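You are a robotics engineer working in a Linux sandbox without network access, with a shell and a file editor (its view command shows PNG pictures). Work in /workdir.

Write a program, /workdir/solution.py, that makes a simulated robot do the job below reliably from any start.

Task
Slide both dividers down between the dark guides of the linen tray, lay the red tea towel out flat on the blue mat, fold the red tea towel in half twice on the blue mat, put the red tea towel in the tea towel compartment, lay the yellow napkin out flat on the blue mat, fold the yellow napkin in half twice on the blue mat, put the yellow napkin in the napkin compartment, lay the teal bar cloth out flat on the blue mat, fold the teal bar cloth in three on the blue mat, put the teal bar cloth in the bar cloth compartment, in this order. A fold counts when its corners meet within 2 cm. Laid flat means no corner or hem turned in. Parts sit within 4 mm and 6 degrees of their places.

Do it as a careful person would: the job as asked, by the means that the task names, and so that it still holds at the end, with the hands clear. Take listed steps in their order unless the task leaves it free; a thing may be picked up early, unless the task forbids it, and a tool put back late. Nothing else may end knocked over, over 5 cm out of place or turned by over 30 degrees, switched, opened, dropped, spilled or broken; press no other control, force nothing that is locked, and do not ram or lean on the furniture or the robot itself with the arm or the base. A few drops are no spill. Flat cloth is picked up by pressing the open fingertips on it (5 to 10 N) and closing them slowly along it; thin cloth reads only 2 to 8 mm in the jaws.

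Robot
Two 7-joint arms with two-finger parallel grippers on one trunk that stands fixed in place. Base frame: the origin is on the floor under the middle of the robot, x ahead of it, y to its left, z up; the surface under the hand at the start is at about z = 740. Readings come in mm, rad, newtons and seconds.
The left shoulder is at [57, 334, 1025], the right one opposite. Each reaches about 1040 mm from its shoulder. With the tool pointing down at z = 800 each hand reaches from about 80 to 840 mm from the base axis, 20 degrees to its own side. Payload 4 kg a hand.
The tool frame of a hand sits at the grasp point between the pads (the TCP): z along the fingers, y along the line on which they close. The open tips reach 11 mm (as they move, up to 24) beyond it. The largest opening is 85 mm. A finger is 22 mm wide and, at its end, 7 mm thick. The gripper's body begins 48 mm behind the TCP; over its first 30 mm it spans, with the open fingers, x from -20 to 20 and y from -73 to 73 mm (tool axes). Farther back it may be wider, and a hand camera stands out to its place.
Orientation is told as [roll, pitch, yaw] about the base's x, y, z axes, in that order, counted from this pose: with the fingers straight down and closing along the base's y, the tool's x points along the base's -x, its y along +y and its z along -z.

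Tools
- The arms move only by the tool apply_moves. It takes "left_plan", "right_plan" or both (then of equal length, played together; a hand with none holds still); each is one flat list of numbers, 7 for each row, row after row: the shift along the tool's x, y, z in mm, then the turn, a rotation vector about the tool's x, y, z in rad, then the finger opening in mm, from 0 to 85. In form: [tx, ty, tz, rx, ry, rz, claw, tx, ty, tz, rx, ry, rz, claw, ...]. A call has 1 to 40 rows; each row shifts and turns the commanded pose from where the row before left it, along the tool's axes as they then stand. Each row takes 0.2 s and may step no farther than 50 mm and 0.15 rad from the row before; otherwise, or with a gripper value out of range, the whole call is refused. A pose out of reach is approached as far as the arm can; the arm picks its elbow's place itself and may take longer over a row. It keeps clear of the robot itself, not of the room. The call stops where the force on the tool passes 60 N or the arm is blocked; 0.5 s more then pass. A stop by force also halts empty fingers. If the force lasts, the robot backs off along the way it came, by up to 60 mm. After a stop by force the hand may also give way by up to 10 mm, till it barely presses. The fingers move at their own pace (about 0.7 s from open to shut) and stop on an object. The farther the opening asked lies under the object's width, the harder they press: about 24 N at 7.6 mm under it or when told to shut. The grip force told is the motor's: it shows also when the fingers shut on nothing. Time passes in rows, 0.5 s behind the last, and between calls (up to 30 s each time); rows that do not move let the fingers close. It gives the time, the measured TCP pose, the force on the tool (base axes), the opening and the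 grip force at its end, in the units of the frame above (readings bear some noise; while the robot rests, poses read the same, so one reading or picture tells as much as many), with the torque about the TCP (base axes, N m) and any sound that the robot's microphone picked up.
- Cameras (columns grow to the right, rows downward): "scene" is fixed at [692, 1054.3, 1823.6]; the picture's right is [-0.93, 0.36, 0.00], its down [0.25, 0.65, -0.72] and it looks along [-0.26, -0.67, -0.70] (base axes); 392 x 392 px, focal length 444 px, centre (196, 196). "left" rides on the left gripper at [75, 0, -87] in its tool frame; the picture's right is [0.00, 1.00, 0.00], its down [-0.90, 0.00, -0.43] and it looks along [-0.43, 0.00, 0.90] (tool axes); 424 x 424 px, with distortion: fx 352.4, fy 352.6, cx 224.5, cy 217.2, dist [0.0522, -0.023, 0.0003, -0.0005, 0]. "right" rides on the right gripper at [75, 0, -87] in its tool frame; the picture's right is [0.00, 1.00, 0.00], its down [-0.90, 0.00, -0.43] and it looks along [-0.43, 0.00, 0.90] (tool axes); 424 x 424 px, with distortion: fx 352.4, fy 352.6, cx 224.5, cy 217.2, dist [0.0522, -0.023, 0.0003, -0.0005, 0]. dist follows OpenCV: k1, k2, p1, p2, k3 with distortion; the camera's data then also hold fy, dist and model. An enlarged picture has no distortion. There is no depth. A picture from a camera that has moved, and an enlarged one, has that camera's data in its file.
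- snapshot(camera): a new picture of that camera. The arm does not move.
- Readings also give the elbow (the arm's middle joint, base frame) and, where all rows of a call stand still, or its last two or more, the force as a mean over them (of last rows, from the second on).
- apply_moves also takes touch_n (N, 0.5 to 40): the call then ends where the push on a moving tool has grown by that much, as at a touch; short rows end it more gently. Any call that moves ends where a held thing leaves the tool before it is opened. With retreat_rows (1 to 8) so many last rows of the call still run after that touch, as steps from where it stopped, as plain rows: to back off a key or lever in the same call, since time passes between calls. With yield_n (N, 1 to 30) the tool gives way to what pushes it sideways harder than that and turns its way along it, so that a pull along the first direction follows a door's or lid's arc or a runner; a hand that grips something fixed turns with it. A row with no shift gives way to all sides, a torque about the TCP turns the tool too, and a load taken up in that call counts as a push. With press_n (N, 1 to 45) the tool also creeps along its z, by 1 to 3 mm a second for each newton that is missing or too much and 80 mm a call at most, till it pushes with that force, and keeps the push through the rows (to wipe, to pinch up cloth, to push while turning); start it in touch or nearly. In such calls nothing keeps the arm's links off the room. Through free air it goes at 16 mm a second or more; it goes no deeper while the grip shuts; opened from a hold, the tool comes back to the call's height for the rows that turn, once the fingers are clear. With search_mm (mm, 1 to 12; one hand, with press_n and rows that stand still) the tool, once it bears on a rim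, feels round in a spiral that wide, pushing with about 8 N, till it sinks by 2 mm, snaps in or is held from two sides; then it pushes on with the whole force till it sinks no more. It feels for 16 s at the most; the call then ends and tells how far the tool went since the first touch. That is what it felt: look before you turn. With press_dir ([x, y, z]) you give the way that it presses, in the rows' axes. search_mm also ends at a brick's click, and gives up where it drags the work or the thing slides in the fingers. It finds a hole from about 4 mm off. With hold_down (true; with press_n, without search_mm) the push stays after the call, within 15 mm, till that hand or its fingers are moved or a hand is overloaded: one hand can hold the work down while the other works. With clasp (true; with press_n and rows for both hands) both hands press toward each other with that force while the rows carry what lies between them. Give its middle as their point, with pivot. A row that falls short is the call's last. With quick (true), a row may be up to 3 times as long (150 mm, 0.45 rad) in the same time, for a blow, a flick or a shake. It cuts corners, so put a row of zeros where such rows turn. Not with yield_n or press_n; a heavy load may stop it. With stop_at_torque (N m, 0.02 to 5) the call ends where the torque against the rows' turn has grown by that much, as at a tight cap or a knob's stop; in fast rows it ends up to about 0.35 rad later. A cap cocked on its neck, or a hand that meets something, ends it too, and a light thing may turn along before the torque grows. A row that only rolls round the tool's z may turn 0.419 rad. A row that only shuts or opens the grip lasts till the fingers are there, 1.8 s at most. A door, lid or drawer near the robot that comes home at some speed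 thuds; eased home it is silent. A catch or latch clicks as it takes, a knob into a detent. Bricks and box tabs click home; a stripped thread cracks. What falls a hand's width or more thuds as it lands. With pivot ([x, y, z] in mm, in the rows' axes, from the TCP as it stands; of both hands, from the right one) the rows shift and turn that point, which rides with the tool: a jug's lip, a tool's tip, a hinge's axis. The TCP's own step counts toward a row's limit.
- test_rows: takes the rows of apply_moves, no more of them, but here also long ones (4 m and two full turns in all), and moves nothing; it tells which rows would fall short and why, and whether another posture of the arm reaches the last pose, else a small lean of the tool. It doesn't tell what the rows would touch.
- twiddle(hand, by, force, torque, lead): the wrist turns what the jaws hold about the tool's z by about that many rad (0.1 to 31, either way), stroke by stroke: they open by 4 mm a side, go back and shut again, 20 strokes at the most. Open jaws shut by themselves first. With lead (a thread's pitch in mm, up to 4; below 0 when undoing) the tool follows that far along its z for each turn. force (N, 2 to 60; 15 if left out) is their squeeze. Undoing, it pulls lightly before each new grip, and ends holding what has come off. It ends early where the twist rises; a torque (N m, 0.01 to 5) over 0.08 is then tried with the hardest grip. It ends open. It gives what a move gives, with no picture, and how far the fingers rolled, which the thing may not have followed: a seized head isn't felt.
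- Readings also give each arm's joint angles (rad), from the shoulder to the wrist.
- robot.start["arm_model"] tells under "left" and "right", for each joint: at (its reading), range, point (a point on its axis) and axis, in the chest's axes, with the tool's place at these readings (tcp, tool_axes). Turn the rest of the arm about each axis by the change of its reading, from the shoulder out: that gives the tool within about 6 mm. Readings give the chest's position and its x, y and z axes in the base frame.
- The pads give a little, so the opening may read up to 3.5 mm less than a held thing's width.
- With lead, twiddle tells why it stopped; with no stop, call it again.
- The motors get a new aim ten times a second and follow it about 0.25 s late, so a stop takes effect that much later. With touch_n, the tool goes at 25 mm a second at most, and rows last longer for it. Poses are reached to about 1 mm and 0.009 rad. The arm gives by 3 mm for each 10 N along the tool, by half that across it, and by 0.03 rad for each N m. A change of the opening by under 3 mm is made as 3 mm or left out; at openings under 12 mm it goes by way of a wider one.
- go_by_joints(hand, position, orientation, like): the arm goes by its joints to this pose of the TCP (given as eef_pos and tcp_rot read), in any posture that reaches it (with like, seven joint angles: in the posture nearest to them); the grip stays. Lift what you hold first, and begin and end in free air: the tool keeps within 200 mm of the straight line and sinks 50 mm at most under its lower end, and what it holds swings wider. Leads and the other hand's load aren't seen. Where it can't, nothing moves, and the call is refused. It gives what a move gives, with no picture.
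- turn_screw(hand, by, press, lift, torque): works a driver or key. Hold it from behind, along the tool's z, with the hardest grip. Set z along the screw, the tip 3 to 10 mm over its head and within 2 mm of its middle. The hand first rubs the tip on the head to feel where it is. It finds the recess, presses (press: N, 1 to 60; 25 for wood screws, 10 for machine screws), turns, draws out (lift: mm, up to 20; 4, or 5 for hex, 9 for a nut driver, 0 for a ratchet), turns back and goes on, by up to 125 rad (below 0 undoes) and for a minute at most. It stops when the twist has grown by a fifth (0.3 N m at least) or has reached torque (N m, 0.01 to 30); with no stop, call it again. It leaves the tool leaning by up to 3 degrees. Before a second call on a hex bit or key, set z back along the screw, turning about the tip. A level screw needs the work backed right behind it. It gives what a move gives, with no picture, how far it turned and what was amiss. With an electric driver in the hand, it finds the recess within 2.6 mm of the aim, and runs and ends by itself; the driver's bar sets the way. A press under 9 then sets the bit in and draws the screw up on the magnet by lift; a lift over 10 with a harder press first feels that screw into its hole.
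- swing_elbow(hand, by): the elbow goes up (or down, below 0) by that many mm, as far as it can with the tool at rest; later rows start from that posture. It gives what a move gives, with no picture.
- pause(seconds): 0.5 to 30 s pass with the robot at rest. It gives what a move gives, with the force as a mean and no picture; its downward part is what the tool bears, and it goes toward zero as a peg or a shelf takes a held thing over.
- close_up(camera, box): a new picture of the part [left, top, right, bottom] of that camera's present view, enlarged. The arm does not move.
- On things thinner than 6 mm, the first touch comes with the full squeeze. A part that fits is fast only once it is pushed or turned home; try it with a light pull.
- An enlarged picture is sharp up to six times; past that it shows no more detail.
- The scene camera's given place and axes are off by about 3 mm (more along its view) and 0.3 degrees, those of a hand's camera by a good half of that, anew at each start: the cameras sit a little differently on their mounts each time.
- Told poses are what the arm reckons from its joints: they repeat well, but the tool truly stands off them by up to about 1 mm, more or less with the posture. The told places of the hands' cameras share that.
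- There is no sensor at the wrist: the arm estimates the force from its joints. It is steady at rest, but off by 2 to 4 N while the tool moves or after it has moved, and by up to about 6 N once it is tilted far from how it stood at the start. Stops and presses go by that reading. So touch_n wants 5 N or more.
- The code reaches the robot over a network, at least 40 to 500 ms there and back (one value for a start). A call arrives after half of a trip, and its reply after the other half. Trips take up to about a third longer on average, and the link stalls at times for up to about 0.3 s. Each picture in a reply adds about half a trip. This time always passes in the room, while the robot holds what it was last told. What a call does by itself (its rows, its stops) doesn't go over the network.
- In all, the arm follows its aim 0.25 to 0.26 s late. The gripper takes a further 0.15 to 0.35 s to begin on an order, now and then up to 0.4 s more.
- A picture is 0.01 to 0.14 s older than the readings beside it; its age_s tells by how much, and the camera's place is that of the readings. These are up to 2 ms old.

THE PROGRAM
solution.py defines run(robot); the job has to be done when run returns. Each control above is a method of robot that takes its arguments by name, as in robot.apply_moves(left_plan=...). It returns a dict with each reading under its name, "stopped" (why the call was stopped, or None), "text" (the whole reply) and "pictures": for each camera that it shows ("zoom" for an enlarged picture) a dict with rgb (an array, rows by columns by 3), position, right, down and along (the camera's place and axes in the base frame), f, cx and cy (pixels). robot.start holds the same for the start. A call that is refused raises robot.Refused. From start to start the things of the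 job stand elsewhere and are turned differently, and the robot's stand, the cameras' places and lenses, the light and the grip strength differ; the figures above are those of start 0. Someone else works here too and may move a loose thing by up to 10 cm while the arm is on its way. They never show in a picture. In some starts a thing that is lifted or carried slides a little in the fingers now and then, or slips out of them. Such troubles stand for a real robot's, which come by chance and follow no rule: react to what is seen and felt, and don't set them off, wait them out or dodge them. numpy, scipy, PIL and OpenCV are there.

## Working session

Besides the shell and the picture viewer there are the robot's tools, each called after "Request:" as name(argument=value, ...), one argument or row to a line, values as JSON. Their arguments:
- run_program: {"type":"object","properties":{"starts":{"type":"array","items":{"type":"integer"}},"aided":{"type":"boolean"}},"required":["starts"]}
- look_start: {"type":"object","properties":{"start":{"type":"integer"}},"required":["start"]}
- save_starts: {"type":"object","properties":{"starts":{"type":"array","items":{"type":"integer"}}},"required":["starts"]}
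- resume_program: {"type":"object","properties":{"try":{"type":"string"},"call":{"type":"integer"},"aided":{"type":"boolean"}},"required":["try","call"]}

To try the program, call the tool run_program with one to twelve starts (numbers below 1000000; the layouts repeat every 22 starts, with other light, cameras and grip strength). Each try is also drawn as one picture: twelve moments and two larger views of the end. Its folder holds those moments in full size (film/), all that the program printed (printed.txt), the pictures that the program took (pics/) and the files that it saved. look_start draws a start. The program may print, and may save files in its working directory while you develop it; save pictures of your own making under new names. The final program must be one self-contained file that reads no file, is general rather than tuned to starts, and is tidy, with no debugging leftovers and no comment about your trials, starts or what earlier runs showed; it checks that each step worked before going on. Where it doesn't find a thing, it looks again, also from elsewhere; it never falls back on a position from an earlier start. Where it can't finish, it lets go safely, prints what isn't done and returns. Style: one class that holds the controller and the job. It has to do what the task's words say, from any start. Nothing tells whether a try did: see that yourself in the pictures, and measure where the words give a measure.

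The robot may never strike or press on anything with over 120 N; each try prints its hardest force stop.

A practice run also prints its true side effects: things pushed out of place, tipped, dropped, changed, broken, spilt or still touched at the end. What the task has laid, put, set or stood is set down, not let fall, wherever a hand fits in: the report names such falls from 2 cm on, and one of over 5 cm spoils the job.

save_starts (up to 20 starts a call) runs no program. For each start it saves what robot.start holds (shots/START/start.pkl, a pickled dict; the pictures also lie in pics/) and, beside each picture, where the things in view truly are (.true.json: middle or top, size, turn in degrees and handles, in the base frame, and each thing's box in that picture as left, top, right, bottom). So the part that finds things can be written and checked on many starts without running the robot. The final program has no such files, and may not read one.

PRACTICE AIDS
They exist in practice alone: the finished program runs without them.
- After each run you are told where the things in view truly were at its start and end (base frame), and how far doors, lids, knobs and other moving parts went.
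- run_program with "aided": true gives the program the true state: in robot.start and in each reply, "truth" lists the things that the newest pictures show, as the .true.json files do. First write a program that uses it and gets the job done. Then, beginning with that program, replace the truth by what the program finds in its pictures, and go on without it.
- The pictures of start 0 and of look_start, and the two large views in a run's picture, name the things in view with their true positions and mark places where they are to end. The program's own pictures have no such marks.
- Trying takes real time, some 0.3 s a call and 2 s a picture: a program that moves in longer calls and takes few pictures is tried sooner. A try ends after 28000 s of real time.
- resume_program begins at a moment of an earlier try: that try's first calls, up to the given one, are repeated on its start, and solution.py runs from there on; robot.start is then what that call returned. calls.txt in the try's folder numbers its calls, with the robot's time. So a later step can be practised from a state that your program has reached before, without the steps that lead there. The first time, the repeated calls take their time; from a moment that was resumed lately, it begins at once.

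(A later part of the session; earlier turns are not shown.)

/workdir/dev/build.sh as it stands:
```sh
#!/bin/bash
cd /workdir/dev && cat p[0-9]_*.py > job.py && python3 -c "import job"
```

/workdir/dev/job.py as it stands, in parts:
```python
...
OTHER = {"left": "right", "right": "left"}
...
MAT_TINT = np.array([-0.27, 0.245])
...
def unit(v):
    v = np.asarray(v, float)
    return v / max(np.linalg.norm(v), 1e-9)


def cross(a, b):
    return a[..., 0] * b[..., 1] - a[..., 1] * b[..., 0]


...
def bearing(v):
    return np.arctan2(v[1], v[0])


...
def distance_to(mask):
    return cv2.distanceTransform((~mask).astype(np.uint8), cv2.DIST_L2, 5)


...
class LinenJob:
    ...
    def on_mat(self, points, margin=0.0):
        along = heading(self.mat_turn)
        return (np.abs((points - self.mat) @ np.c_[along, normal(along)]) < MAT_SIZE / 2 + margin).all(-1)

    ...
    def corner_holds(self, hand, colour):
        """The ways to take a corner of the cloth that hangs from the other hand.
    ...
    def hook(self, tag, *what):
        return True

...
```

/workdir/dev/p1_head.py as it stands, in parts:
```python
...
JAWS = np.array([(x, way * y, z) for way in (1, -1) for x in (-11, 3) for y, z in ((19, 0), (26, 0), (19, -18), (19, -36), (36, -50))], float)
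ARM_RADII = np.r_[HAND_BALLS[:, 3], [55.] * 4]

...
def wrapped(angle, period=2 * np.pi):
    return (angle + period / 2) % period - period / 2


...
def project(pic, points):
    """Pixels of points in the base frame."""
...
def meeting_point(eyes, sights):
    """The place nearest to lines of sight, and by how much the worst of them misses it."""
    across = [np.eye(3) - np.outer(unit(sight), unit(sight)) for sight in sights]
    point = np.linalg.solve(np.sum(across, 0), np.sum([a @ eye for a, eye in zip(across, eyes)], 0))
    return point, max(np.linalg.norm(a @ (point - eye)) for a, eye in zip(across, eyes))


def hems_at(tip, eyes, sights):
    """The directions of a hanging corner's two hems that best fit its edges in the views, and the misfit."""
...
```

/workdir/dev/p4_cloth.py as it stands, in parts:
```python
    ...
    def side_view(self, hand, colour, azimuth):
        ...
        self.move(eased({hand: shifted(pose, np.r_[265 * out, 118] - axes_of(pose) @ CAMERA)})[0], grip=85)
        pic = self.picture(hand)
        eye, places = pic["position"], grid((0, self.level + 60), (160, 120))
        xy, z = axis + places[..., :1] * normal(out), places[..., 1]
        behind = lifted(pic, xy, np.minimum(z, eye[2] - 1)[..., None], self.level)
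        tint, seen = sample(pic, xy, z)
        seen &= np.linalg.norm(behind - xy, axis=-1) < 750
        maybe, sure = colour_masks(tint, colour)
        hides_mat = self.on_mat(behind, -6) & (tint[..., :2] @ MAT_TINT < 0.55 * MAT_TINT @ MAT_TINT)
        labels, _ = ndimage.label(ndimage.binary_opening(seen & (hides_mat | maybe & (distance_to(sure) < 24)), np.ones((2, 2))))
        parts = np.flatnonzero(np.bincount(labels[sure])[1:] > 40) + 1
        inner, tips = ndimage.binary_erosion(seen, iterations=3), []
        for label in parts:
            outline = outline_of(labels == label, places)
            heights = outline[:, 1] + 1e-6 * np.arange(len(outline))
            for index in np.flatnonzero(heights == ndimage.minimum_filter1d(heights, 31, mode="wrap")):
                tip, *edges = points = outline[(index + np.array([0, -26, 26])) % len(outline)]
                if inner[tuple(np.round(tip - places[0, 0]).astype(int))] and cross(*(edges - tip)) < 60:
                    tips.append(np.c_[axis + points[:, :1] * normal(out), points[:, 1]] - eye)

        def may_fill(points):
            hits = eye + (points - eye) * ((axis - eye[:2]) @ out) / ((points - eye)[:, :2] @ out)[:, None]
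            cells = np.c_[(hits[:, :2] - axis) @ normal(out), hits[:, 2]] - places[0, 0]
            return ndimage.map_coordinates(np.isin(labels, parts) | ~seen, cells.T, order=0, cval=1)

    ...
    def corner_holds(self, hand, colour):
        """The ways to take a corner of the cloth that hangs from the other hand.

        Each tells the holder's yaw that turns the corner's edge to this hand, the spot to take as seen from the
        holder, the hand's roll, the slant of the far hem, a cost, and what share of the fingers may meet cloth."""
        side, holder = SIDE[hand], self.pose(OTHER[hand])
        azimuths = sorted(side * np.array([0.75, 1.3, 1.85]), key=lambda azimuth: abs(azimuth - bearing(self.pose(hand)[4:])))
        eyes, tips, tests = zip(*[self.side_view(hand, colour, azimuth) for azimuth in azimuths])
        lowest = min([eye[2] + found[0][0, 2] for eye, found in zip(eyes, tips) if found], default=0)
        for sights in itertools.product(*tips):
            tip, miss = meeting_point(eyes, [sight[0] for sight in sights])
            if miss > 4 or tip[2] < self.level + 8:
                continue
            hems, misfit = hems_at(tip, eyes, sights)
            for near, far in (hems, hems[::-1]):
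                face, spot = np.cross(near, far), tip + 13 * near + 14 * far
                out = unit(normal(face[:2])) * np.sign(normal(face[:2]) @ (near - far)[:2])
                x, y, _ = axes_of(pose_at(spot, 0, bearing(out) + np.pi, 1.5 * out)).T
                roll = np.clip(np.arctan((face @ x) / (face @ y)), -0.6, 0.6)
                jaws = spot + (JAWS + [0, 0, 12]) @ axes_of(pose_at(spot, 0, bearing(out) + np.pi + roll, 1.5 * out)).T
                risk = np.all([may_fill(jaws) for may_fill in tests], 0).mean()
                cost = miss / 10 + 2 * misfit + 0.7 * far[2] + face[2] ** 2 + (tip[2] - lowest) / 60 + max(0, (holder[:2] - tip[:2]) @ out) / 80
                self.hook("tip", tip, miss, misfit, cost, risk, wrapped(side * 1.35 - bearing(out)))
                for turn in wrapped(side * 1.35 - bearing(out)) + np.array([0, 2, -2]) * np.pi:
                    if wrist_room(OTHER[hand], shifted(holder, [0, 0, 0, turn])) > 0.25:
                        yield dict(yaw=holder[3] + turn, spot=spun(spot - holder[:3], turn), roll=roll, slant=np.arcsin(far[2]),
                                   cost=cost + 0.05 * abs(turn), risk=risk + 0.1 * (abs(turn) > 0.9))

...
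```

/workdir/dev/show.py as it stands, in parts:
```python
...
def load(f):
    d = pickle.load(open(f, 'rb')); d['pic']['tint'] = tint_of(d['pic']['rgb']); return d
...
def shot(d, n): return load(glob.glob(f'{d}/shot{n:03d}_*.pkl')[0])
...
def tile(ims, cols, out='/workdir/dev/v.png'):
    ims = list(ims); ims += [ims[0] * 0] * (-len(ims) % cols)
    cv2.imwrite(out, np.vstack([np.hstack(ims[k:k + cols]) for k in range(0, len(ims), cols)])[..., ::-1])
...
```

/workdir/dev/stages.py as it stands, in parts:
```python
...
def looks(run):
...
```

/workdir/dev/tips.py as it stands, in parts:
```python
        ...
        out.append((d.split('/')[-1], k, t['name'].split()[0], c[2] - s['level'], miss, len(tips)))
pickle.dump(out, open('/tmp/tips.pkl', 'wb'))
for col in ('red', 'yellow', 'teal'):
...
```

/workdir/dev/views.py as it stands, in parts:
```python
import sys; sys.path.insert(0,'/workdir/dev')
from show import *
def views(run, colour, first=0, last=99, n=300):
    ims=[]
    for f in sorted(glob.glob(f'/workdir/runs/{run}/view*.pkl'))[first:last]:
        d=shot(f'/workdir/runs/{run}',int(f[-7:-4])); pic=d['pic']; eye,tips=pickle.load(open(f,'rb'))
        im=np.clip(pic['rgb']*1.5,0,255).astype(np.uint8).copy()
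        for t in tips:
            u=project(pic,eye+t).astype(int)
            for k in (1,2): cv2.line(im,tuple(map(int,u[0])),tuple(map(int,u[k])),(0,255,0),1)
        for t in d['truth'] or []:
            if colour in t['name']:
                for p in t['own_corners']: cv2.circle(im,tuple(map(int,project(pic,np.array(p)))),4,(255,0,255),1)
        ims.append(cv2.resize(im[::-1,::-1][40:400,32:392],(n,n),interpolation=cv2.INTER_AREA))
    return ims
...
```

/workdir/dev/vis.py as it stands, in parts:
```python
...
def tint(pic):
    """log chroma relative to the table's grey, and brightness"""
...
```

```bash
cd /workdir; cat > dev/t10.py <<'E'
import sys; sys.path.insert(0,'/workdir/dev')
from views import *
out=pickle.load(open('/tmp/tips.pkl','rb'))
bad=[o for o in out if o[2]=='red' and 20<o[3]<85 and o[4]>6]
print(len(bad))
rng=np.random.default_rng(1); ims=[]
for i in rng.permutation(len(bad))[:40]:
    run,k=bad[i][:2]; d=shot('/workdir/runs/'+run,k); pic=d['pic']; eye,tips=pickle.load(open(f'/workdir/runs/{run}/view{k:03d}.pkl','rb'))
    im=np.clip(pic['rgb']*1.6,0,255).astype(np.uint8).copy()
    t=[t for t in d['truth'] if 'red' in t['name'] and 'own_corners' in t][0]; P=np.array(t['own_corners']); c=project(pic,P[P[:,2].argmin()]).astype(int)
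    for t in tips:
        u=project(pic,eye+t).astype(int)
        for j in (1,2): cv2.line(im,tuple(map(int,u[0])),tuple(map(int,u[j])),(0,255,0),1)
    cv2.circle(im,tuple(map(int,c)),5,(255,0,255),1)
    im=cv2.copyMakeBorder(im,100,100,100,100,0); im=im[c[1]+100-50:c[1]+100+90,c[0]+100-70:c[0]+100+70][::-1,::-1]
    if im.shape[:2]!=(140,140): continue
    im=cv2.resize(im,(210,210)); cv2.putText(im,f'{run[9:]}/{k} z{bad[i][3]:.0f}',(3,203),0,.45,(255,255,0),1); ims.append(im)
tile(ims,8)
E
python3 dev/t10.py; sed -n '/^def tint_of/,/^def distance_to/p;/^def outline_of/,/^def lifted/p' dev/p1_head.py
```

```text
203
def tint_of(rgb):
    """Log red/green and log blue/green, counted from the table's grey, and log brightness."""
    level = np.log(cv2.GaussianBlur(rgb.astype(np.float32), (0, 0), 0.7) + 4)
    tint = level[..., [0, 2]] - level[..., 1:2]
    lit = tint[level[..., 1] > np.log(35)]
    grey = np.array([0.07, -0.06])
    for spread in (0.13, 0.06, 0.04):
        near = np.concatenate([t[np.abs(t - grey).max(1) < spread] for t in (lit, lit - MAT_TINT)])
        if len(near) > 500:
            grey = np.median(near, 0)
    return np.dstack([tint - grey, level[..., 1]]).astype(np.float32)


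def colour_masks(tint, colour):
    """Where a colour may be, and where it surely is."""
    red, blue = tint[..., 0], tint[..., 1]
    if colour == "blue":
        near = np.abs(tint[..., :2] - MAT_TINT).max(-1)
        return near < 0.12, near < 0.05
    if colour == "bamboo":
        maybe = (blue < -0.22) & (red < -0.85 * blue) & (red > -0.33 * blue)
        return maybe, maybe & (blue > -0.7)
    if colour == "teal":
        return (red < -0.2) & (blue < 0.02 - 0.25 * red) & (blue > -0.2), (red < -0.45) & (np.abs(blue) < 0.15)
    if colour == "yellow":
        return (blue < -0.2) & (red > 0.02) & (red < -0.75 * blue), (blue < -0.8) & (red < -0.4 * blue) & (red > 0)
    maybe = (blue > -0.16 - 0.15 * red) & (blue < -0.045 + 0.35 * np.maximum(red - 0.03, 0)) & (red > -0.02)
    return maybe, (red > 0.6) & (blue > -0.25)


def unlike_bamboo(tint, colour, sure):
    """Where the pale parts of a cloth may be, if it lies on bamboo."""
    red, blue, light = np.moveaxis(tint, 2, 0)
    if colour == "red":
        return (blue > -0.17) & (light > np.median(light[sure]) - 0.3)
    return (blue < -0.58) & (red < -0.4 * blue) if colour == "yellow" else red < -0.13


def distance_to(mask):
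def outline_of(mask, places):
    """A patch's outline, anticlockwise, at steps of 1 mm."""
    contour = max(cv2.findContours(mask.astype(np.uint8), cv2.RETR_EXTERNAL, cv2.CHAIN_APPROX_NONE)[0], key=len)[:, 0]
    points = ndimage.gaussian_filter1d(places[contour[:, 1], contour[:, 0]], 1.0, axis=0, mode="wrap")
    if cross(points, np.roll(points, -1, 0)).sum() < 0:
        points = points[::-1]
    points = np.vstack([points, points[:1]])
    run = np.r_[0, np.cumsum(np.linalg.norm(np.diff(points, axis=0), axis=1))]
    steps = np.arange(0, run[-1], 1.0)
    return np.c_[np.interp(steps, run, points[:, 0]), np.interp(steps, run, points[:, 1])]


def lifted(pic, xy, z, height):
```

View /workdir/dev/v.png

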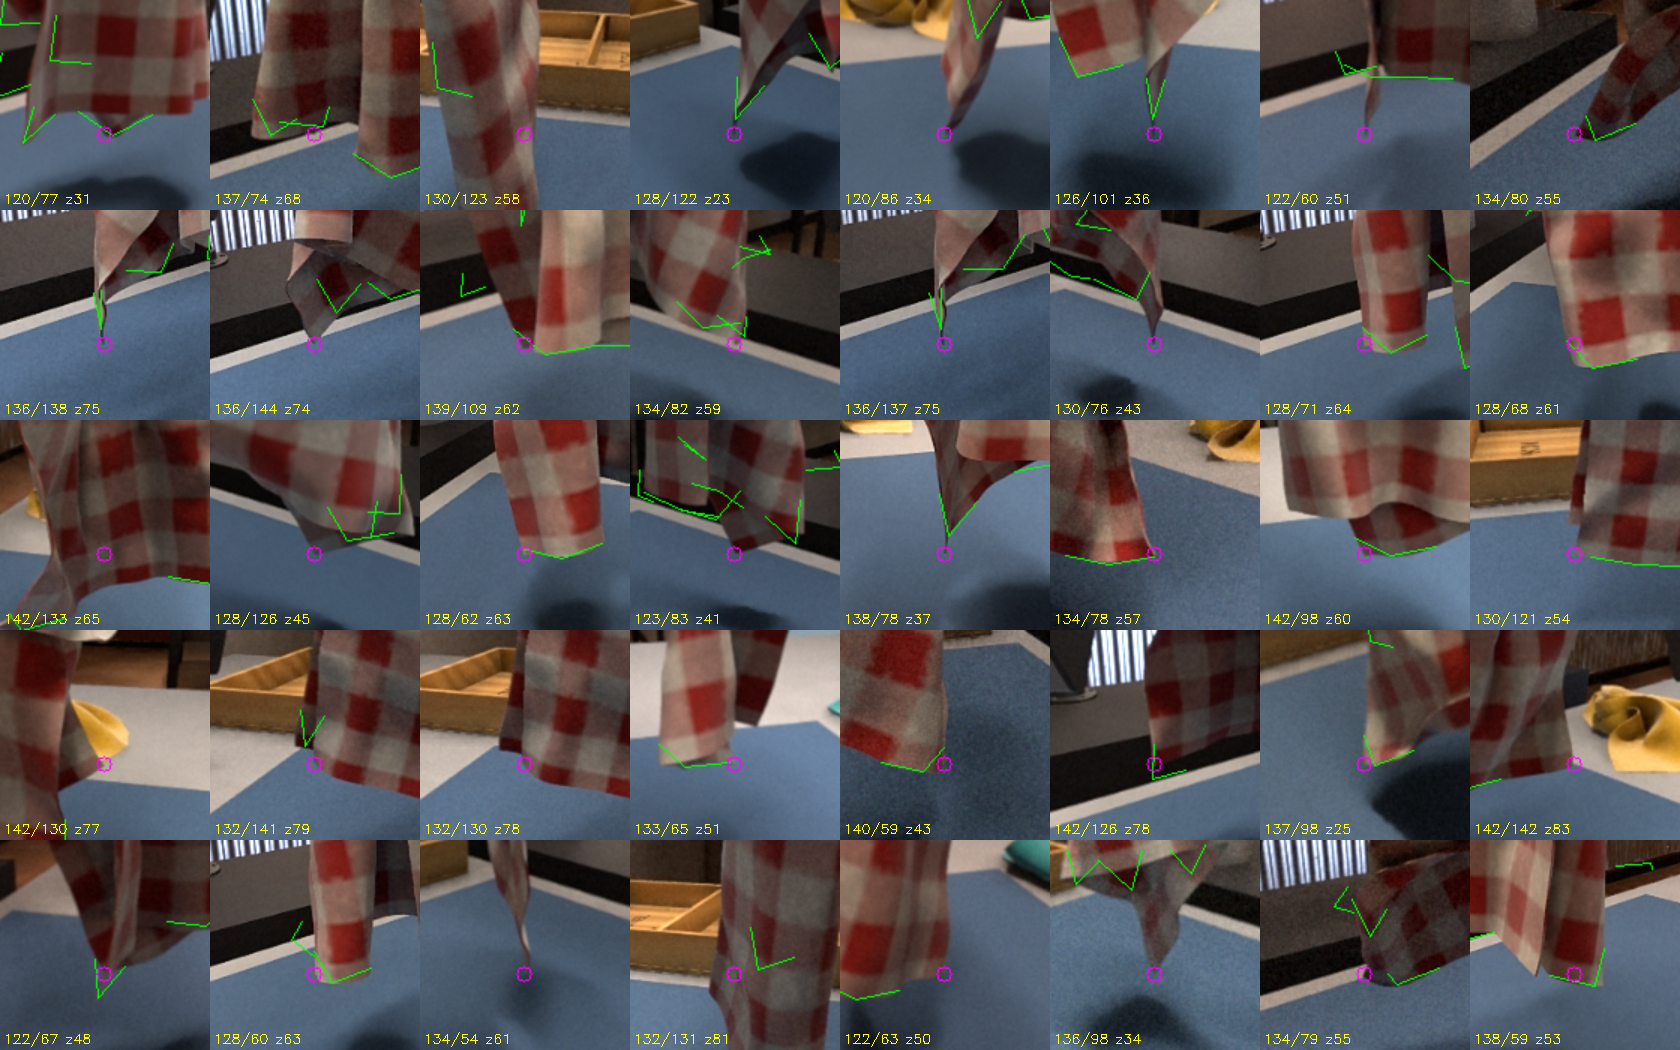

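```bash
cd /workdir; mkdir -p dev/bak075; cp dev/p[1-6]_[a-z]*.py dev/bak075/; cat > dev/looks.py <<'E'
"""Replay saved triples of side views through corner_holds."""
import sys, re; sys.path.insert(0, '/workdir/dev')
from show import *
from multiprocessing import Pool
def triples(d):
    ks = [int(f[-7:-4]) for f in sorted(glob.glob(d + '/view*.pkl'))]; S = {k: pickle.load(open(glob.glob(f'{d}/shot{k:03d}_*.pkl')[0], 'rb')) for k in ks}
    st = pickle.load(open(d + '/state.pkl', 'rb')); out = []; i = len(ks) - 1
    def az(k):
        s = S[k]; wp = np.array([s['mat'][0], np.clip(0, s['mat'][1] - 110, s['mat'][1] + 20)]); return bearing(s['pic']['position'][:2] - wp)
    while i >= 2:
        t = ks[i - 2:i + 1]; a = np.sort(np.abs([az(k) for k in t])); holder = 'right' if az(t[0]) > 0 else 'left'
        if t[2] - t[0] == 2 and np.abs(a - [0.75, 1.3, 1.85]).max() < 0.1 and np.abs(S[t[0]]['pose'][holder] - S[t[2]]['pose'][holder]).max() < 3: out.append((d, t, holder, [az(k) for k in t])); i -= 3
        else: i -= 1
    return out[::-1]
class Replay(LinenJob):
    def __init__(s, d, ks, holder, az):
        s.__dict__.update(pickle.load(open(d + '/state.pkl', 'rb'))); s.shots = [shot(d, k) for k in ks]; s.az = az; s.seen = []
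    def pose(s, hand): return s.shots[0]['pose'][hand]
    def move(s, *a, **k): return True
    def side_view(s, hand, colour, azimuth):
        s.k = np.abs(np.array(s.az) - azimuth).argmin(); r = super().side_view(hand, colour, azimuth); s.seen.append(r); return r
    def picture(s, hand): return s.shots[s.k]['pic']
def one(t):
    d, ks, holder, az = t; c = Replay(*t)
    T = [t for t in c.shots[0]['truth'] if 'own_corners' in t and t['top_z'] > 860]
    if not T: return None
    colour = T[0]['name'].split()[0]; P = np.array(T[0]['own_corners']); low = P[P[:, 2].argmin()]; tips = []
    c.hook = lambda tag, *a: tips.append((np.linalg.norm(P - a[0], axis=1).min(), *a[1:5], *a[6:])) if tag == 'tip' else True
    list(c.corner_holds(OTHER[holder], colour))
    miss = [min([np.linalg.norm(np.cross(unit(x[0]), low - eye)) for x in found], default=99) for eye, found, _ in c.seen]
    return dict(run=d.split('/')[-1], ks=ks, colour=colour, z=low[2] - c.level, miss=miss, tips=tips)
if __name__ == '__main__':
    if not os.path.exists('/tmp/triples.pkl'): pickle.dump(sum(map(triples, sorted(glob.glob('/workdir/runs/07[45]_*'))), []), open('/tmp/triples.pkl', 'wb'))
    with Pool(4) as p: R = [r for r in p.map(one, pickle.load(open('/tmp/triples.pkl', 'rb'))) if r]
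    pickle.dump(R, open('/tmp/looks.pkl', 'wb'))
    for colour in ('red', 'yellow', 'teal'):
        A = [r for r in R if r['colour'] == colour]; M = np.array([r['miss'] for r in A])
        def share(f): return np.mean([any(f(*t[:5]) for t in r['tips']) for r in A])
        print(colour, len(A), 'view hit4 %.2f hit8 %.2f' % ((M < 4).mean(), (M < 8).mean()), 'found %.2f' % share(lambda e, m, f, c, r: e < 7),
              *['| c<%.1f r<%.2f true %.2f false %.2f' % (C, K, share(lambda e, m, f, c, r: e < 7 and c < C and r < K), share(lambda e, m, f, c, r: e >= 7 and c < C and r < K)) for C, K in ((1.5, .12), (2.2, .12), (2.2, .22))])
E
nproc; time python3 dev/looks.py
```

```text
2
red 195 view hit4 0.50 hit8 0.67 found 0.43 | c<1.5 r<0.12 true 0.15 false 0.02 | c<2.2 r<0.12 true 0.19 false 0.05 | c<2.2 r<0.22 true 0.26 false 0.07
yellow 53 view hit4 0.70 hit8 0.81 found 0.74 | c<1.5 r<0.12 true 0.42 false 0.00 | c<2.2 r<0.12 true 0.45 false 0.02 | c<2.2 r<0.22 true 0.53 false 0.04
teal 30 view hit4 0.53 hit8 0.68 found 0.57 | c<1.5 r<0.12 true 0.23 false 0.00 | c<2.2 r<0.12 true 0.27 false 0.00 | c<2.2 r<0.22 true 0.33 false 0.00
real	0m27.410s
user	0m51.467s
sys	0m1.763s
```

```bash
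cd /workdir; python3 - <<'E'
import re
p='dev/p4_cloth.py'; s=open(p).read()
old=s[s.index("        hides_mat = self.on_mat(behind, -6)"):s.index("        inner, tips = ndimage.binary_erosion")]
new='''        import os; V = eval(os.environ.get('V', '{}'))
        near = distance_to(sure)
        hides_mat = self.on_mat(behind, -6) & (tint[..., :2] @ MAT_TINT < V.get('thr', 0.55) * MAT_TINT @ MAT_TINT)
        labels, _ = ndimage.label(ndimage.binary_opening(seen & (hides_mat | maybe & (near < V.get('near', 24))), np.ones(V.get('open', (2, 2)))))
        parts = np.flatnonzero(np.bincount(labels[sure | (hides_mat & (near < V.get('seed', 0)))])[1:] > 40) + 1
'''
open(p,'w').write(s.replace(old,new))
E
dev/build.sh; sed -i 's/Pool(4)/Pool(2)/' dev/looks.py; for v in "dict(seed=50)" "dict(seed=50,open=(1,3))" "dict(seed=50,open=(1,3),thr=0.7)" "dict(seed=80,open=(1,3),thr=0.62,near=34)"; do echo $v; V=$v python3 dev/looks.py; done
```

```text
dict(seed=50)
red 195 view hit4 0.52 hit8 0.71 found 0.51 | c<1.5 r<0.12 true 0.21 false 0.03 | c<2.2 r<0.12 true 0.25 false 0.06 | c<2.2 r<0.22 true 0.32 false 0.08
yellow 53 view hit4 0.72 hit8 0.82 found 0.74 | c<1.5 r<0.12 true 0.42 false 0.00 | c<2.2 r<0.12 true 0.45 false 0.02 | c<2.2 r<0.22 true 0.53 false 0.04
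teal 30 view hit4 0.53 hit8 0.68 found 0.57 | c<1.5 r<0.12 true 0.23 false 0.00 | c<2.2 r<0.12 true 0.27 false 0.00 | c<2.2 r<0.22 true 0.33 false 0.00
dict(seed=50,open=(1,3))
red 195 view hit4 0.53 hit8 0.72 found 0.54 | c<1.5 r<0.12 true 0.23 false 0.03 | c<2.2 r<0.12 true 0.28 false 0.06 | c<2.2 r<0.22 true 0.33 false 0.08
yellow 53 view hit4 0.71 hit8 0.82 found 0.72 | c<1.5 r<0.12 true 0.40 false 0.02 | c<2.2 r<0.12 true 0.43 false 0.04 | c<2.2 r<0.22 true 0.51 false 0.06
teal 30 view hit4 0.52 hit8 0.71 found 0.57 | c<1.5 r<0.12 true 0.23 false 0.03 | c<2.2 r<0.12 true 0.27 false 0.03 | c<2.2 r<0.22 true 0.37 false 0.03
dict(seed=50,open=(1,3),thr=0.7)
red 195 view hit4 0.57 hit8 0.73 found 0.56 | c<1.5 r<0.12 true 0.24 false 0.05 | c<2.2 r<0.12 true 0.28 false 0.06 | c<2.2 r<0.22 true 0.33 false 0.09
yellow 53 view hit4 0.75 hit8 0.82 found 0.72 | c<1.5 r<0.12 true 0.43 false 0.02 | c<2.2 r<0.12 true 0.47 false 0.04 | c<2.2 r<0.22 true 0.51 false 0.06
teal 30 view hit4 0.53 hit8 0.72 found 0.57 | c<1.5 r<0.12 true 0.23 false 0.03 | c<2.2 r<0.12 true 0.27 false 0.03 | c<2.2 r<0.22 true 0.37 false 0.03
dict(seed=80,open=(1,3),thr=0.62,near=34)
red 195 view hit4 0.56 hit8 0.73 found 0.56 | c<1.5 r<0.12 true 0.25 false 0.05 | c<2.2 r<0.12 true 0.28 false 0.07 | c<2.2 r<0.22 true 0.35 false 0.09
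yellow 53 view hit4 0.72 hit8 0.82 found 0.72 | c<1.5 r<0.12 true 0.40 false 0.02 | c<2.2 r<0.12 true 0.43 false 0.04 | c<2.2 r<0.22 true 0.51 false 0.04
teal 30 view hit4 0.52 hit8 0.71 found 0.57 | c<1.5 r<0.12 true 0.23 false 0.03 | c<2.2 r<0.12 true 0.27 false 0.03 | c<2.2 r<0.22 true 0.37 false 0.03
```

```bash
cd /workdir; python3 - <<'E'
p='dev/p4_cloth.py'; s=open(p).read()
s=s.replace("V.get('thr', 0.55)","V.get('thr', 0.65)").replace("V.get('near', 24)","V.get('near', 30)").replace("V.get('open', (2, 2))","V.get('open', (1, 3))").replace("V.get('seed', 0)","V.get('seed', 70)")
old=s[s.index("        for sights in itertools.product(*tips):"):s.index("            for near, far in (hems, hems[::-1]):")]
new='''        import os; V = eval(os.environ.get('V', '{}'))
        for match in itertools.product(*[[(eye, sight) for sight in found] + [None] for eye, found in zip(eyes, tips)]):
            if match.count(None) > 1:
                continue
            seen_from, sights = zip(*filter(None, match))
            tip, miss = meeting_point(seen_from, [sight[0] for sight in sights])
            if miss > (V.get('m2', 1.5) if None in match else V.get('m3', 4)) or tip[2] < self.level + 8 or not all(may_fill(tip + NEAR_TIP).any() for may_fill in tests):
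                continue
            hems, misfit = hems_at(tip, seen_from, sights)
            misfit += V.get('pair', 0.25) * (None in match)
'''
s=s.replace(old,new).replace('self.hook("tip", tip, miss, misfit, cost, risk, wrapped(side * 1.35 - bearing(out)))','self.hook("tip", tip, miss, misfit, cost, risk, wrapped(side * 1.35 - bearing(out)), match.count(None) * (1 + match.index(None)) if None in match else 0)')
open(p,'w').write(s)
p='dev/p1_head.py'; s=open(p).read()
s=s.replace("ARM_RADII =","NEAR_TIP = np.array(list(itertools.product((-3, 0, 3), (-3, 0, 3), (3, 8))), float)\nARM_RADII =")
open(p,'w').write(s)
E
dev/build.sh; python3 dev/looks.py; cat > dev/t10.py <<'E'
import pickle, numpy as np
R=pickle.load(open('/tmp/looks.pkl','rb'))
for kind in range(4):
    T=np.array([t for r in R for t in r['tips'] if t[5]==kind and t[4]<0.12 and t[3]<2.4])
    print('missing view',kind,len(T))
    for lo,hi in ((0,1.2),(1.2,1.5),(1.5,1.8),(1.8,2.1),(2.1,2.4)):
        m=(T[:,3]>lo)&(T[:,3]<=hi); print('   ',lo,hi,m.sum(),np.sort(T[m,0]).round().astype(int).tolist())
E
python3 dev/t10.py
```

```text
red 195 view hit4 0.55 hit8 0.73 found 0.70 | c<1.5 r<0.12 true 0.31 false 0.12 | c<2.2 r<0.12 true 0.38 false 0.22 | c<2.2 r<0.22 true 0.47 false 0.32
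yellow 53 view hit4 0.74 hit8 0.82 found 0.77 | c<1.5 r<0.12 true 0.47 false 0.06 | c<2.2 r<0.12 true 0.55 false 0.08 | c<2.2 r<0.22 true 0.60 false 0.13
teal 30 view hit4 0.52 hit8 0.71 found 0.80 | c<1.5 r<0.12 true 0.27 false 0.17 | c<2.2 r<0.12 true 0.37 false 0.20 | c<2.2 r<0.22 true 0.57 false 0.20
missing view 0 183
    0 1.2 83 [0, 1, 1, 1, 1, 1, 1, 1, 1, 1, 1, 1, 1, 1, 2, 2, 2, 2, 2, 2, 2, 2, 2, 2, 2, 2, 2, 2, 2, 2, 2, 2, 2, 2, 2, 3, 3, 3, 3, 3, 3, 3, 3, 3, 3, 3, 3, 4, 4, 4, 4, 4, 4, 4, 4, 4, 4, 4, 4, 4, 5, 5, 5, 5, 5, 5, 5, 6, 6, 6, 6, 6, 7, 7, 7, 7, 8, 15, 15, 26, 30, 30, 33]
    1.2 1.5 33 [1, 1, 1, 1, 1, 1, 2, 2, 2, 2, 2, 2, 2, 2, 2, 3, 3, 3, 3, 3, 4, 4, 4, 4, 4, 4, 4, 5, 5, 7, 7, 19, 28]
    1.5 1.8 40 [1, 1, 1, 1, 1, 1, 1, 1, 2, 2, 3, 3, 3, 3, 3, 3, 3, 3, 3, 3, 4, 4, 4, 4, 4, 4, 4, 5, 5, 6, 7, 7, 8, 11, 33, 40, 52, 97, 125, 127]
    1.8 2.1 15 [1, 1, 2, 2, 2, 3, 3, 4, 5, 5, 6, 7, 19, 26, 52]
    2.1 2.4 12 [1, 2, 2, 2, 3, 3, 3, 4, 5, 5, 15, 28]
missing view 1 164
    0 1.2 34 [1, 1, 2, 2, 2, 2, 3, 3, 3, 3, 4, 4, 4, 4, 4, 4, 4, 4, 4, 4, 4, 5, 5, 5, 5, 5, 5, 5, 5, 9, 9, 10, 18, 30]
    1.2 1.5 41 [0, 1, 1, 1, 1, 1, 1, 1, 1, 2, 2, 2, 2, 2, 2, 2, 2, 2, 3, 3, 4, 4, 4, 4, 4, 4, 4, 4, 5, 5, 5, 5, 7, 8, 8, 8, 11, 12, 30, 36, 51]
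    1.5 1.8 40 [1, 1, 1, 1, 1, 1, 2, 3, 3, 4, 4, 4, 4, 4, 4, 4, 4, 4, 4, 4, 5, 5, 5, 5, 5, 5, 5, 6, 6, 8, 8, 10, 11, 12, 29, 30, 36, 39, 44, 130]
    1.8 2.1 37 [1, 1, 1, 1, 1, 1, 2, 2, 2, 2, 3, 3, 3, 3, 4, 4, 4, 4, 4, 4, 4, 4, 4, 6, 6, 6, 8, 8, 12, 29, 44, 51, 62, 65, 65, 99, 130]
    2.1 2.4 12 [1, 1, 1, 4, 4, 4, 5, 11, 15, 18, 30, 62]
missing view 2 143
    0 1.2 31 [0, 1, 1, 1, 1, 1, 1, 2, 2, 2, 2, 2, 3, 3, 3, 3, 3, 3, 3, 3, 4, 4, 6, 7, 7, 7, 7, 7, 9, 41, 143]
    1.2 1.5 34 [1, 1, 1, 1, 1, 1, 1, 1, 1, 2, 2, 2, 2, 2, 2, 2, 2, 2, 2, 2, 3, 3, 3, 3, 4, 4, 4, 4, 4, 5, 6, 7, 8, 30]
    1.5 1.8 39 [1, 1, 1, 1, 1, 1, 1, 2, 2, 2, 2, 2, 2, 2, 2, 3, 3, 3, 3, 3, 3, 3, 3, 3, 3, 4, 4, 4, 4, 5, 5, 27, 27, 29, 35, 98, 99, 102, 105]
    1.8 2.1 28 [0, 1, 1, 1, 1, 1, 1, 2, 2, 2, 2, 2, 2, 2, 3, 3, 3, 3, 4, 4, 5, 5, 8, 9, 35, 40, 41, 52]
    2.1 2.4 11 [1, 1, 1, 3, 4, 5, 6, 6, 10, 52, 125]
missing view 3 163
    0 1.2 38 [1, 1, 1, 1, 1, 2, 2, 2, 2, 2, 2, 3, 3, 3, 3, 3, 3, 3, 3, 3, 3, 3, 4, 5, 5, 6, 6, 8, 8, 8, 8, 8, 9, 9, 11, 11, 30, 34]
    1.2 1.5 34 [0, 1, 1, 1, 1, 1, 2, 2, 2, 2, 2, 2, 2, 3, 3, 3, 3, 3, 3, 3, 4, 4, 4, 4, 5, 5, 6, 8, 9, 9, 9, 9, 15, 64]
    1.5 1.8 42 [1, 1, 1, 1, 1, 1, 1, 1, 2, 2, 2, 2, 2, 2, 2, 3, 3, 3, 3, 3, 3, 3, 3, 4, 4, 4, 4, 5, 5, 6, 7, 7, 8, 8, 9, 10, 15, 22, 22, 29, 30, 55]
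    1.8 2.1 29 [1, 1, 1, 1, 1, 1, 1, 1, 2, 2, 2, 2, 3, 3, 3, 4, 4, 4, 4, 5, 8, 8, 51, 51, 56, 56, 66, 66, 84]
    2.1 2.4 20 [1, 1, 1, 2, 2, 2, 2, 2, 2, 2, 4, 4, 4, 4, 5, 16, 52, 72, 83, 94]
```

```bash
cd /workdir; cat > dev/t10.py <<'E'
import pickle, numpy as np
R=pickle.load(open('/tmp/looks.pkl','rb'))
for pen in (9, 0.6, 0.3, 0):
  for C in (1.5, 1.8, 2.2):
    line=f'pen {pen} C {C}: '
    for colour in ('red','yellow','teal'):
        E=[]; n=0
        for r in R:
            if r['colour']!=colour: continue
            n+=1
            o=sorted([(t[3]+3*t[4]+pen*(t[5]>0),t[0]) for t in r['tips'] if t[4]<0.12])
            if o and o[0][0]<C: E.append(o[0][1])
        E=np.array(E); line+=f' {colour} ok {(E<6.5).sum()/n:.2f} soso {((E>=6.5)&(E<12)).sum()/n:.2f} bad {(E>=12).sum()/n:.2f} |'
    print(line)
E
python3 dev/t10.py
```

```text
pen 9 C 1.5:  red ok 0.23 soso 0.02 bad 0.02 | yellow ok 0.34 soso 0.04 bad 0.00 | teal ok 0.23 soso 0.03 bad 0.00 |
pen 9 C 1.8:  red ok 0.24 soso 0.02 bad 0.04 | yellow ok 0.42 soso 0.04 bad 0.00 | teal ok 0.27 soso 0.03 bad 0.00 |
pen 9 C 2.2:  red ok 0.28 soso 0.02 bad 0.05 | yellow ok 0.42 soso 0.04 bad 0.02 | teal ok 0.27 soso 0.03 bad 0.00 |
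pen 0.6 C 1.5:  red ok 0.23 soso 0.02 bad 0.03 | yellow ok 0.36 soso 0.04 bad 0.00 | teal ok 0.23 soso 0.03 bad 0.00 |
pen 0.6 C 1.8:  red ok 0.27 soso 0.02 bad 0.04 | yellow ok 0.45 soso 0.04 bad 0.00 | teal ok 0.27 soso 0.03 bad 0.00 |
pen 0.6 C 2.2:  red ok 0.33 soso 0.04 bad 0.06 | yellow ok 0.47 soso 0.04 bad 0.02 | teal ok 0.27 soso 0.03 bad 0.03 |
pen 0.3 C 1.5:  red ok 0.25 soso 0.02 bad 0.03 | yellow ok 0.38 soso 0.04 bad 0.00 | teal ok 0.23 soso 0.03 bad 0.00 |
pen 0.3 C 1.8:  red ok 0.29 soso 0.03 bad 0.04 | yellow ok 0.45 soso 0.04 bad 0.00 | teal ok 0.27 soso 0.03 bad 0.03 |
pen 0.3 C 2.2:  red ok 0.35 soso 0.05 bad 0.07 | yellow ok 0.49 soso 0.04 bad 0.02 | teal ok 0.30 soso 0.03 bad 0.03 |
pen 0 C 1.5:  red ok 0.28 soso 0.03 bad 0.03 | yellow ok 0.40 soso 0.02 bad 0.00 | teal ok 0.27 soso 0.00 bad 0.03 |
pen 0 C 1.8:  red ok 0.31 soso 0.04 bad 0.06 | yellow ok 0.51 soso 0.02 bad 0.00 | teal ok 0.33 soso 0.00 bad 0.03 |
pen 0 C 2.2:  red ok 0.36 soso 0.05 bad 0.09 | yellow ok 0.53 soso 0.02 bad 0.02 | teal ok 0.37 soso 0.00 bad 0.03 |
```

```bash
cd /workdir; cat dev/p2_core.py
```

```text
class LinenJob:
    def __init__(self, robot):
        self.robot = robot
        self.reading = robot.start
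        self.grip = {hand: 85.0 for hand in HANDS}
        self.mount = {hand: np.zeros(6) for hand in HANDS}
        self.mat = np.array([440., 0.])
        self.mat_turn = 0.0
        self.level = 742.0
        self.tray = self.tray_as_shown = None
        self.obstacles = []
        self.last_seen = None
        self.variant = {}
        self.random = np.random.default_rng(0)

    # ------------------------------------------------------------------ moving

    def pose(self, hand):
        axes = Rotation.from_euler("xyz", self.reading[hand + "_tcp_rot"]).as_matrix() @ DOWN
        up = -axes[:, 2]
        pose = pose_at(self.reading[hand + "_eef_pos"], 0, 0, unit(up[:2]) * np.arctan2(np.hypot(*up[:2]), up[2]))
        pose[:3] = self.reading[hand + "_eef_pos"] - TIP * up
        closing = DOWN @ axes_of(pose).T @ axes[:, 1]
        joints = self.reading[hand + "_joint angles"]
        by_joint = bearing(wrist_of(hand, pose)) + SIDE[hand] * (np.pi - joints[6] - np.pi * round(joints[4] / np.pi))
        pose[3] = by_joint + wrapped(bearing(closing) - np.pi / 2 - by_joint)
        return pose

    def poses(self, hands=HANDS):
        return {hand: self.pose(hand) for hand in hands}

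    def force(self, hand):
        return np.array(self.reading.get(hand + "_mean force", self.reading[hand + "_force"]))

    def width(self, hand):
        return self.reading[hand + "_gripper_width"]

    def play(self, path, grips=None, **options):
        """Play a list of poses for one or both hands, one row each.  True if it was played to its end."""
        lead = self.path_through(path[:1], 45)[:-1]
        if grips is not None:
            grips = np.pad(np.broadcast_to(grips, len(path)), (len(lead), 0), "edge")
        path = lead + path
        for first in range(0, len(path), 40):
            plans = {}
            for hand in path[0]:
                rows, last = [], self.pose(hand)
                for number, poses in enumerate(path[first:first + 40], first):
                    axes, then = axes_of(last), axes_of(poses[hand])
                    shift = poses[hand][:3] - TIP * then[:, 2] - last[:3] + TIP * axes[:, 2]
                    if grips is not None:
                        self.grip[hand] = grips[number]
                    rows += [*axes.T @ shift, *Rotation.from_matrix(axes.T @ then).as_rotvec(), self.grip[hand]]
                    last = poses[hand]
                plans[hand + "_plan"] = [float(value) for value in rows]
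            self.reading = self.robot.apply_moves(**plans, **options)
            if self.reading["stopped"] or "out of reach" in self.reading["text"]:
                return False
        return True

    def path_through(self, stations, step=44.0):
        """Evenly paced rows from where the hands are, straight from station to station."""
        path = [self.poses(stations[0])]
        for station in stations:
            last = path[-1]
            count = 1
            for hand, pose in station.items():
                change, twist = pose - last[hand], 1 + 0.17 * max(pose[4:] @ pose[4:], last[hand][4:] @ last[hand][4:])
                count = max(count, int(np.ceil(max(np.linalg.norm(change[:3]) / step, twist * np.linalg.norm(change[3:]) / 0.135))))
            path += [{hand: last[hand] + (station[hand] - last[hand]) * (k + 1) / count for hand in station} for k in range(count)]
        return path[1:]

    def move(self, *stations, grip=None, step=44.0, **options):
        return self.play(self.path_through(stations, step), grip, **options)

    def nudge(self, hands, by, **options):
        return self.move({hand: shifted(self.pose(hand), by) for hand in hands}, **options)

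    def set_fingers(self, hands, *openings, **options):
        self.play([self.poses(hands)] * len(openings), openings, **options)

    def slide(self, hand, spot, across, by):
        """Slide a flat thing along the table under a hand's open fingertips."""
        pose = eased({hand: pose_at(spot, self.level + 70, yaws_across(hand, spot, across)[0])}, 20)[0][hand]
        if not self.travel({hand: pose}, 60):
            return
        self.move({hand: at_height(pose, self.level + 30)})
        self.move({hand: at_height(pose, self.level + 3 - tip_rise(60))}, step=5, touch_n=8)
        self.set_fingers([hand], *[60] * 6, press_n=7)
        self.nudge([hand], by, step=12, press_n=7)
        self.nudge([hand], [0, 0, 60], step=30)

    def rest_pose(self, hand):
        return pose_at((400, SIDE[hand] * 400 + SIDE[hand] * max(0, SIDE[hand] * self.mat[1])), self.level + 300, SIDE[hand] * OUTWARD)

    def route(self, goals):
        """Rows to the goals, clear of the table's things and of each other; a hand with no goal makes way."""
        safe = self.level + 95
        now = self.poses()
        rest = {hand: self.rest_pose(hand) for hand in HANDS}
        raised = {hand: at_height(pose, max(pose[2], safe)) for hand, pose in now.items()}

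        def parted(poses):
            apart = 30 * unit(poses["left"][:2] - poses["right"][:2]) + [0, 110]
            return {hand: shifted(pose, SIDE[hand] * apart) for hand, pose in poses.items()}

        options = []
        for end in [dict(raised, **goals), dict(rest, **goals)] if len(goals) == 1 else [goals]:
            over = {hand: at_height(pose, max(pose[2], safe)) for hand, pose in end.items()}
            for detour in ([], [parted(raised)], [parted(over)], [parted(raised), parted(over)], [parted(raised), rest, parted(over)]):
                stations = [raised] + detour + [over, end]
                kept = [s for s, last in zip(stations, [now] + stations) if max(np.abs(s[h] - last[h]).max() for h in HANDS) > 0.01]
                path = self.path_through(kept or [now])
                excess = np.array([faults(poses, 45) for poses in path])
                risk = (excess[:, -1] ** 2).sum() / 150 + np.maximum(excess[:, :-1] - 15, 0).sum() / 30
                options.append((risk + len(path), path))
                if risk < 1:
                    break
        return min(options, key=lambda option: option[0])[1]

    def travel(self, goals, grip=None):
        """Take the hands to their goals, by way of their rest poses if need be.  True once they are there."""
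        if grip is not None:
            self.grip.update(dict.fromkeys(goals, grip))
        for again in (False, True):
            if again:
                self.nudge(HANDS, [0, 0, 20])
                for hand in HANDS:
                    self.move({hand: shifted(self.pose(hand), [0, SIDE[hand] * 120])})
                self.move({hand: self.rest_pose(hand) for hand in HANDS})
            path = self.route(goals)
            if not self.play(path) and not self.reading["stopped"]:
                self.move(path[-1])
            if all(np.linalg.norm(self.pose(hand)[:3] - goal[:3]) < 5 for hand, goal in goals.items()):
                return True
        return False

    def go_by_joints(self, hand, pose, like):
        axes = axes_of(pose)
        self.reading = self.robot.go_by_joints(hand=hand, position=(pose[:3] - TIP * axes[:, 2]).tolist(),
                                               orientation=Rotation.from_matrix(axes @ DOWN).as_euler("xyz").tolist(), like=list(like))

    def take_posture(self, hand):
        """Bring an arm to its own side, elbow up, with the wrist well clear of its stops."""
        self.go_by_joints(hand, self.rest_pose(hand), [-0.2, 0.2, 0., 1.55, 0., 1.4, -1.57])

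    def unwind(self):
        """Put right an arm that has wound itself round, by way of a pose with shoulder and wrist straight."""
        for hand in HANDS:
            if np.abs(self.reading[hand + "_joint angles"][0:5:2]).max() > 1.6:
                self.travel({hand: self.rest_pose(hand) for hand in HANDS}, 85)
                tips = SHOULDER[hand] + [(FOREARM + HAND) * np.sin(2.2), 0, UPPER_ARM + (FOREARM + HAND) * np.cos(2.2)]
                straight = pose_at(tips, tips[2], SIDE[hand] * OUTWARD, (2.2 - np.pi, 0))
                self.move({hand: straight})
                self.go_by_joints(hand, straight, [0., 0., 0., 2.2, 0., 0., -1.57])
                self.take_posture(hand)

    # ------------------------------------------------------------------ seeing

    def develop(self, pic, camera):
        """A picture with its tints, its part that no finger hides, and its camera's true place."""
        pic = dict(pic, camera=camera, tint=tint_of(pic["rgb"]), clear=np.ones(pic["rgb"].shape[:2], np.uint8))
        pic["clear"][[0, -1]] = pic["clear"][:, [0, -1]] = 0
        if camera in HANDS:
            pose = self.pose(camera)
            for way in (1, -1):
                pad = self.width(camera) / 2 - 2
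                finger = [(x, way * y, z) for x in (-14, 14) for y, z in ((pad, 0), (pad + 16, 0), (pad, -45), (pad + 45, -50))]
                pixels = project(pic, pose[:3] + np.array(finger) @ axes_of(pose).T)
                cv2.fillConvexPoly(pic["clear"], cv2.convexHull(np.round(pixels).astype(np.int32)), 0)
            pic = self.remounted(pic, self.mount[camera])
        return pic

    @staticmethod
    def remounted(pic, error):
        axes = np.array([pic["right"], pic["down"], pic["along"]]).T
        right, down, along = (axes @ Rotation.from_rotvec(error[3:] / 1000).as_matrix()).T
        return dict(pic, position=pic["position"] + axes @ error[:3], right=right, down=down, along=along)

    def picture(self, camera):
        return self.develop(self.robot.snapshot(camera=camera)["pictures"][camera], camera)

    def view_poses(self, hands, middle, apart=130.0, height=330.0):
        """Poses high over a place, from which each camera looks in from its hand's own side."""
        return eased({hand: pose_at(middle + [0, SIDE[hand] * apart], self.level + height, SIDE[hand] * OUTWARD) for hand in hands})[0]

    def mat_rim(self, pic, reach):
        """Points of the mat's rim in a picture, as lines of sight in the camera's axes, and their sides."""
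        sights, sides = [], []
        across = np.arange(-reach, reach + 0.1, 0.25)
        for side in range(4):
            out = heading(self.mat_turn + side * np.pi / 2)
            depth, length = MAT_SIZE[side % 2] / 2, MAT_SIZE[1 - side % 2] / 2
            feet = self.mat + depth * out + np.arange(10 - length, length - 9, 8)[:, None] * normal(out)
            tint, seen = sample(pic, feet[:, None] + across[:, None] * out, self.level)
            blue = tint[..., :2] @ MAT_TINT / (MAT_TINT @ MAT_TINT)
            odd = np.abs(cross(tint[..., :2], unit(MAT_TINT))).max(1)
            inner, outer = blue[:, :8].mean(1), blue[:, -8:].mean(1)
            good = seen.all(1) & (np.abs(inner - 1) < 0.2) & (np.abs(outer) < 0.2) & (odd < 0.08)
            share = (blue > (inner * 0.55 + outer * 0.45)[:, None]).mean(1)
            rim = feet[good] + (2 * share[good, None] - 1) * reach * out
            rays = np.c_[rim, np.full(len(rim), self.level)] - pic["position"]
            sights.append(rays @ np.array([pic["right"], pic["down"], pic["along"]]).T)
            sides += [side] * len(rim)
        return np.vstack(sights), np.array(sides, int)

    def fit_mat(self, pics):
        """Fit the mat's place, and how each hand's camera sits on its mount, to the mat's rim."""
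        for reach in (14, 5):
            rims = [self.mat_rim(self.remounted(pic, self.mount[pic["camera"]]), reach) for pic in pics]

            def misfit(x):
                errors = [x[3:4] / 3, x[4:] / np.tile([0.5] * 3 + [0.8] * 3, 2)]
                for pic, (sights, sides) in zip(pics, rims):
                    cam = self.remounted(pic, x[4:].reshape(2, 6)[HANDS.index(pic["camera"])])
                    rays = sights @ np.array([cam["right"], cam["down"], cam["along"]])
                    out = heading(x[2] / 1000 + sides * np.pi / 2).T
                    from_outside = out @ (cam["position"][:2] - x[:2]) > MAT_SIZE[sides % 2] / 2
                    drop = self.level - 2 * from_outside - cam["position"][2]
                    points = cam["position"][:2] + rays[:, :2] * (drop / rays[:, 2])[:, None]
                    blur = x[3] * drop / 400
                    errors.append((((points - x[:2]) * out).sum(1) - MAT_SIZE[sides % 2] / 2 - blur) / 1.5)
                return np.concatenate(errors)

            if len(set(np.concatenate([sides for _, sides in rims]))) < 3:
                return False
            guess = np.r_[self.mat, self.mat_turn * 1000, 0, self.mount["left"], self.mount["right"]]
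            x = optimize.least_squares(misfit, guess, loss="soft_l1").x
            self.mat, self.mat_turn = x[:2], x[2] / 1000
            self.mount = dict(zip(HANDS, x[4:].reshape(2, 6)))
        return True

    def feel_level(self):
        """Learn the mat's height by setting both hands' fingertips on it."""
        poses = {hand: pose_at(self.mat + [0, SIDE[hand] * 90], self.level + 25, SIDE[hand] * OUTWARD) for hand in HANDS}
        self.travel(poses, 20)
        self.set_fingers(HANDS, *[20] * 14, press_n=8)
        pressed = [self.pose(hand)[2] for hand in HANDS if self.force(hand)[2] > 5]
        if pressed:
            self.level = min(pressed) + 0.5

    def find_mat(self):
        """Find the mat, and use its rim to learn how the hands' cameras really sit."""
        places = grid((500, 0), (400, 800), 2.0)
        pics = [self.picture(camera) for camera in ("scene",) + HANDS]
        for _ in range(4):
            patches = [patch_of(pic, "blue", places, self.level)[0] for pic in pics]
            blue = np.any([np.zeros(places.shape[:2], bool)] + [p for p in patches if p is not None], 0)
            if blue.any():
                middle, size, turn = cv2.minAreaRect(places[blue].astype(np.float32))
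                self.mat, self.mat_turn = np.array(middle), wrapped(np.radians(turn), np.pi / 2)
                if np.abs(np.sort(size) - MAT_SIZE).max() < 25:
                    break
            self.travel(self.view_poses(HANDS, self.mat))
            pics = [self.picture(hand) for hand in HANDS]
        else:
            raise Stuck("the blue mat is not to be seen")
        self.feel_level()
        pics = []
        for x, y, height, yaw in ((130, 215, 105, 1.5), (40, 130, 285, 1.0), (-110, 225, 105, 0.5), (-40, 170, 285, 1.5)):
            poses = {hand: pose_at(self.mat + [x, SIDE[hand] * y], self.level + height, SIDE[hand] * yaw * np.pi) for hand in HANDS}
            self.travel(eased(poses)[0], 85)
            pics += [self.picture(hand) for hand in HANDS]
        if not self.fit_mat(pics):
            raise Stuck("the rim of the blue mat is not to be seen")

    def on_mat(self, points, margin=0.0):
        along = heading(self.mat_turn)
        return (np.abs((points - self.mat) @ np.c_[along, normal(along)]) < MAT_SIZE / 2 + margin).all(-1)

    def shape_in(self, pics, colour, middle):
        """A cloth's outline where all the pictures agree on it, or None."""
        places = grid(middle, 300)
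        views = [(pic, *patch_of(pic, colour, places, self.level + 2)) for pic in pics]
        views = [view for view in views if view[1] is not None]
        if not views:
            return None
        seen = np.any([seen for _, _, seen in views], 0)
        mask = seen & np.all([patch | ~ndimage.binary_erosion(seen, iterations=3) for _, patch, seen in views], 0)
        mask &= np.any([patch for _, patch, _ in views], 0)
        if mask.sum() < 1000:
            return None
        mask = main_part(mask, mask)
        seen[[0, -1]] = seen[:, [0, -1]] = False
        return dict(outline=outline_of(mask, places), area=mask.sum(), middle=places[mask].mean(0),
                    whole=not (mask & ndimage.binary_dilation(~seen, iterations=4)).any())

    def sightings(self, spotted):
        """Rough places of a thing: by the scene camera, then by looking the table over."""
        places = grid((560, self.mat[1]), (360, 680), 3.0)
        for spot in [None] + list(itertools.product((620, 380), (-60, 330, -400, 120, 560))):
            camera = "scene" if spot is None else HANDS[int(self.mat[1] + spot[1] < 0)]
            if spot is not None:
                self.travel(self.view_poses([camera], np.array([spot[0], self.mat[1] + spot[1]]), 40), 85)
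            mask = spotted(self.picture(camera), places)
            if mask is not None:
                yield places[mask].mean(0)

    def look_at_mat(self, colour):
        """The shape of a cloth that lies on the mat, from both hands' cameras; None if it is not there."""
        middle = self.mat
        for _ in range(2):
            self.travel(self.view_poses(HANDS, middle), 85)
            shape = self.shape_in([self.picture(hand) for hand in HANDS], colour, middle)
            if shape is None or not self.on_mat(shape["middle"]):
                return None
            if shape["whole"]:
                break
            middle = shape["middle"]
        return shape
```

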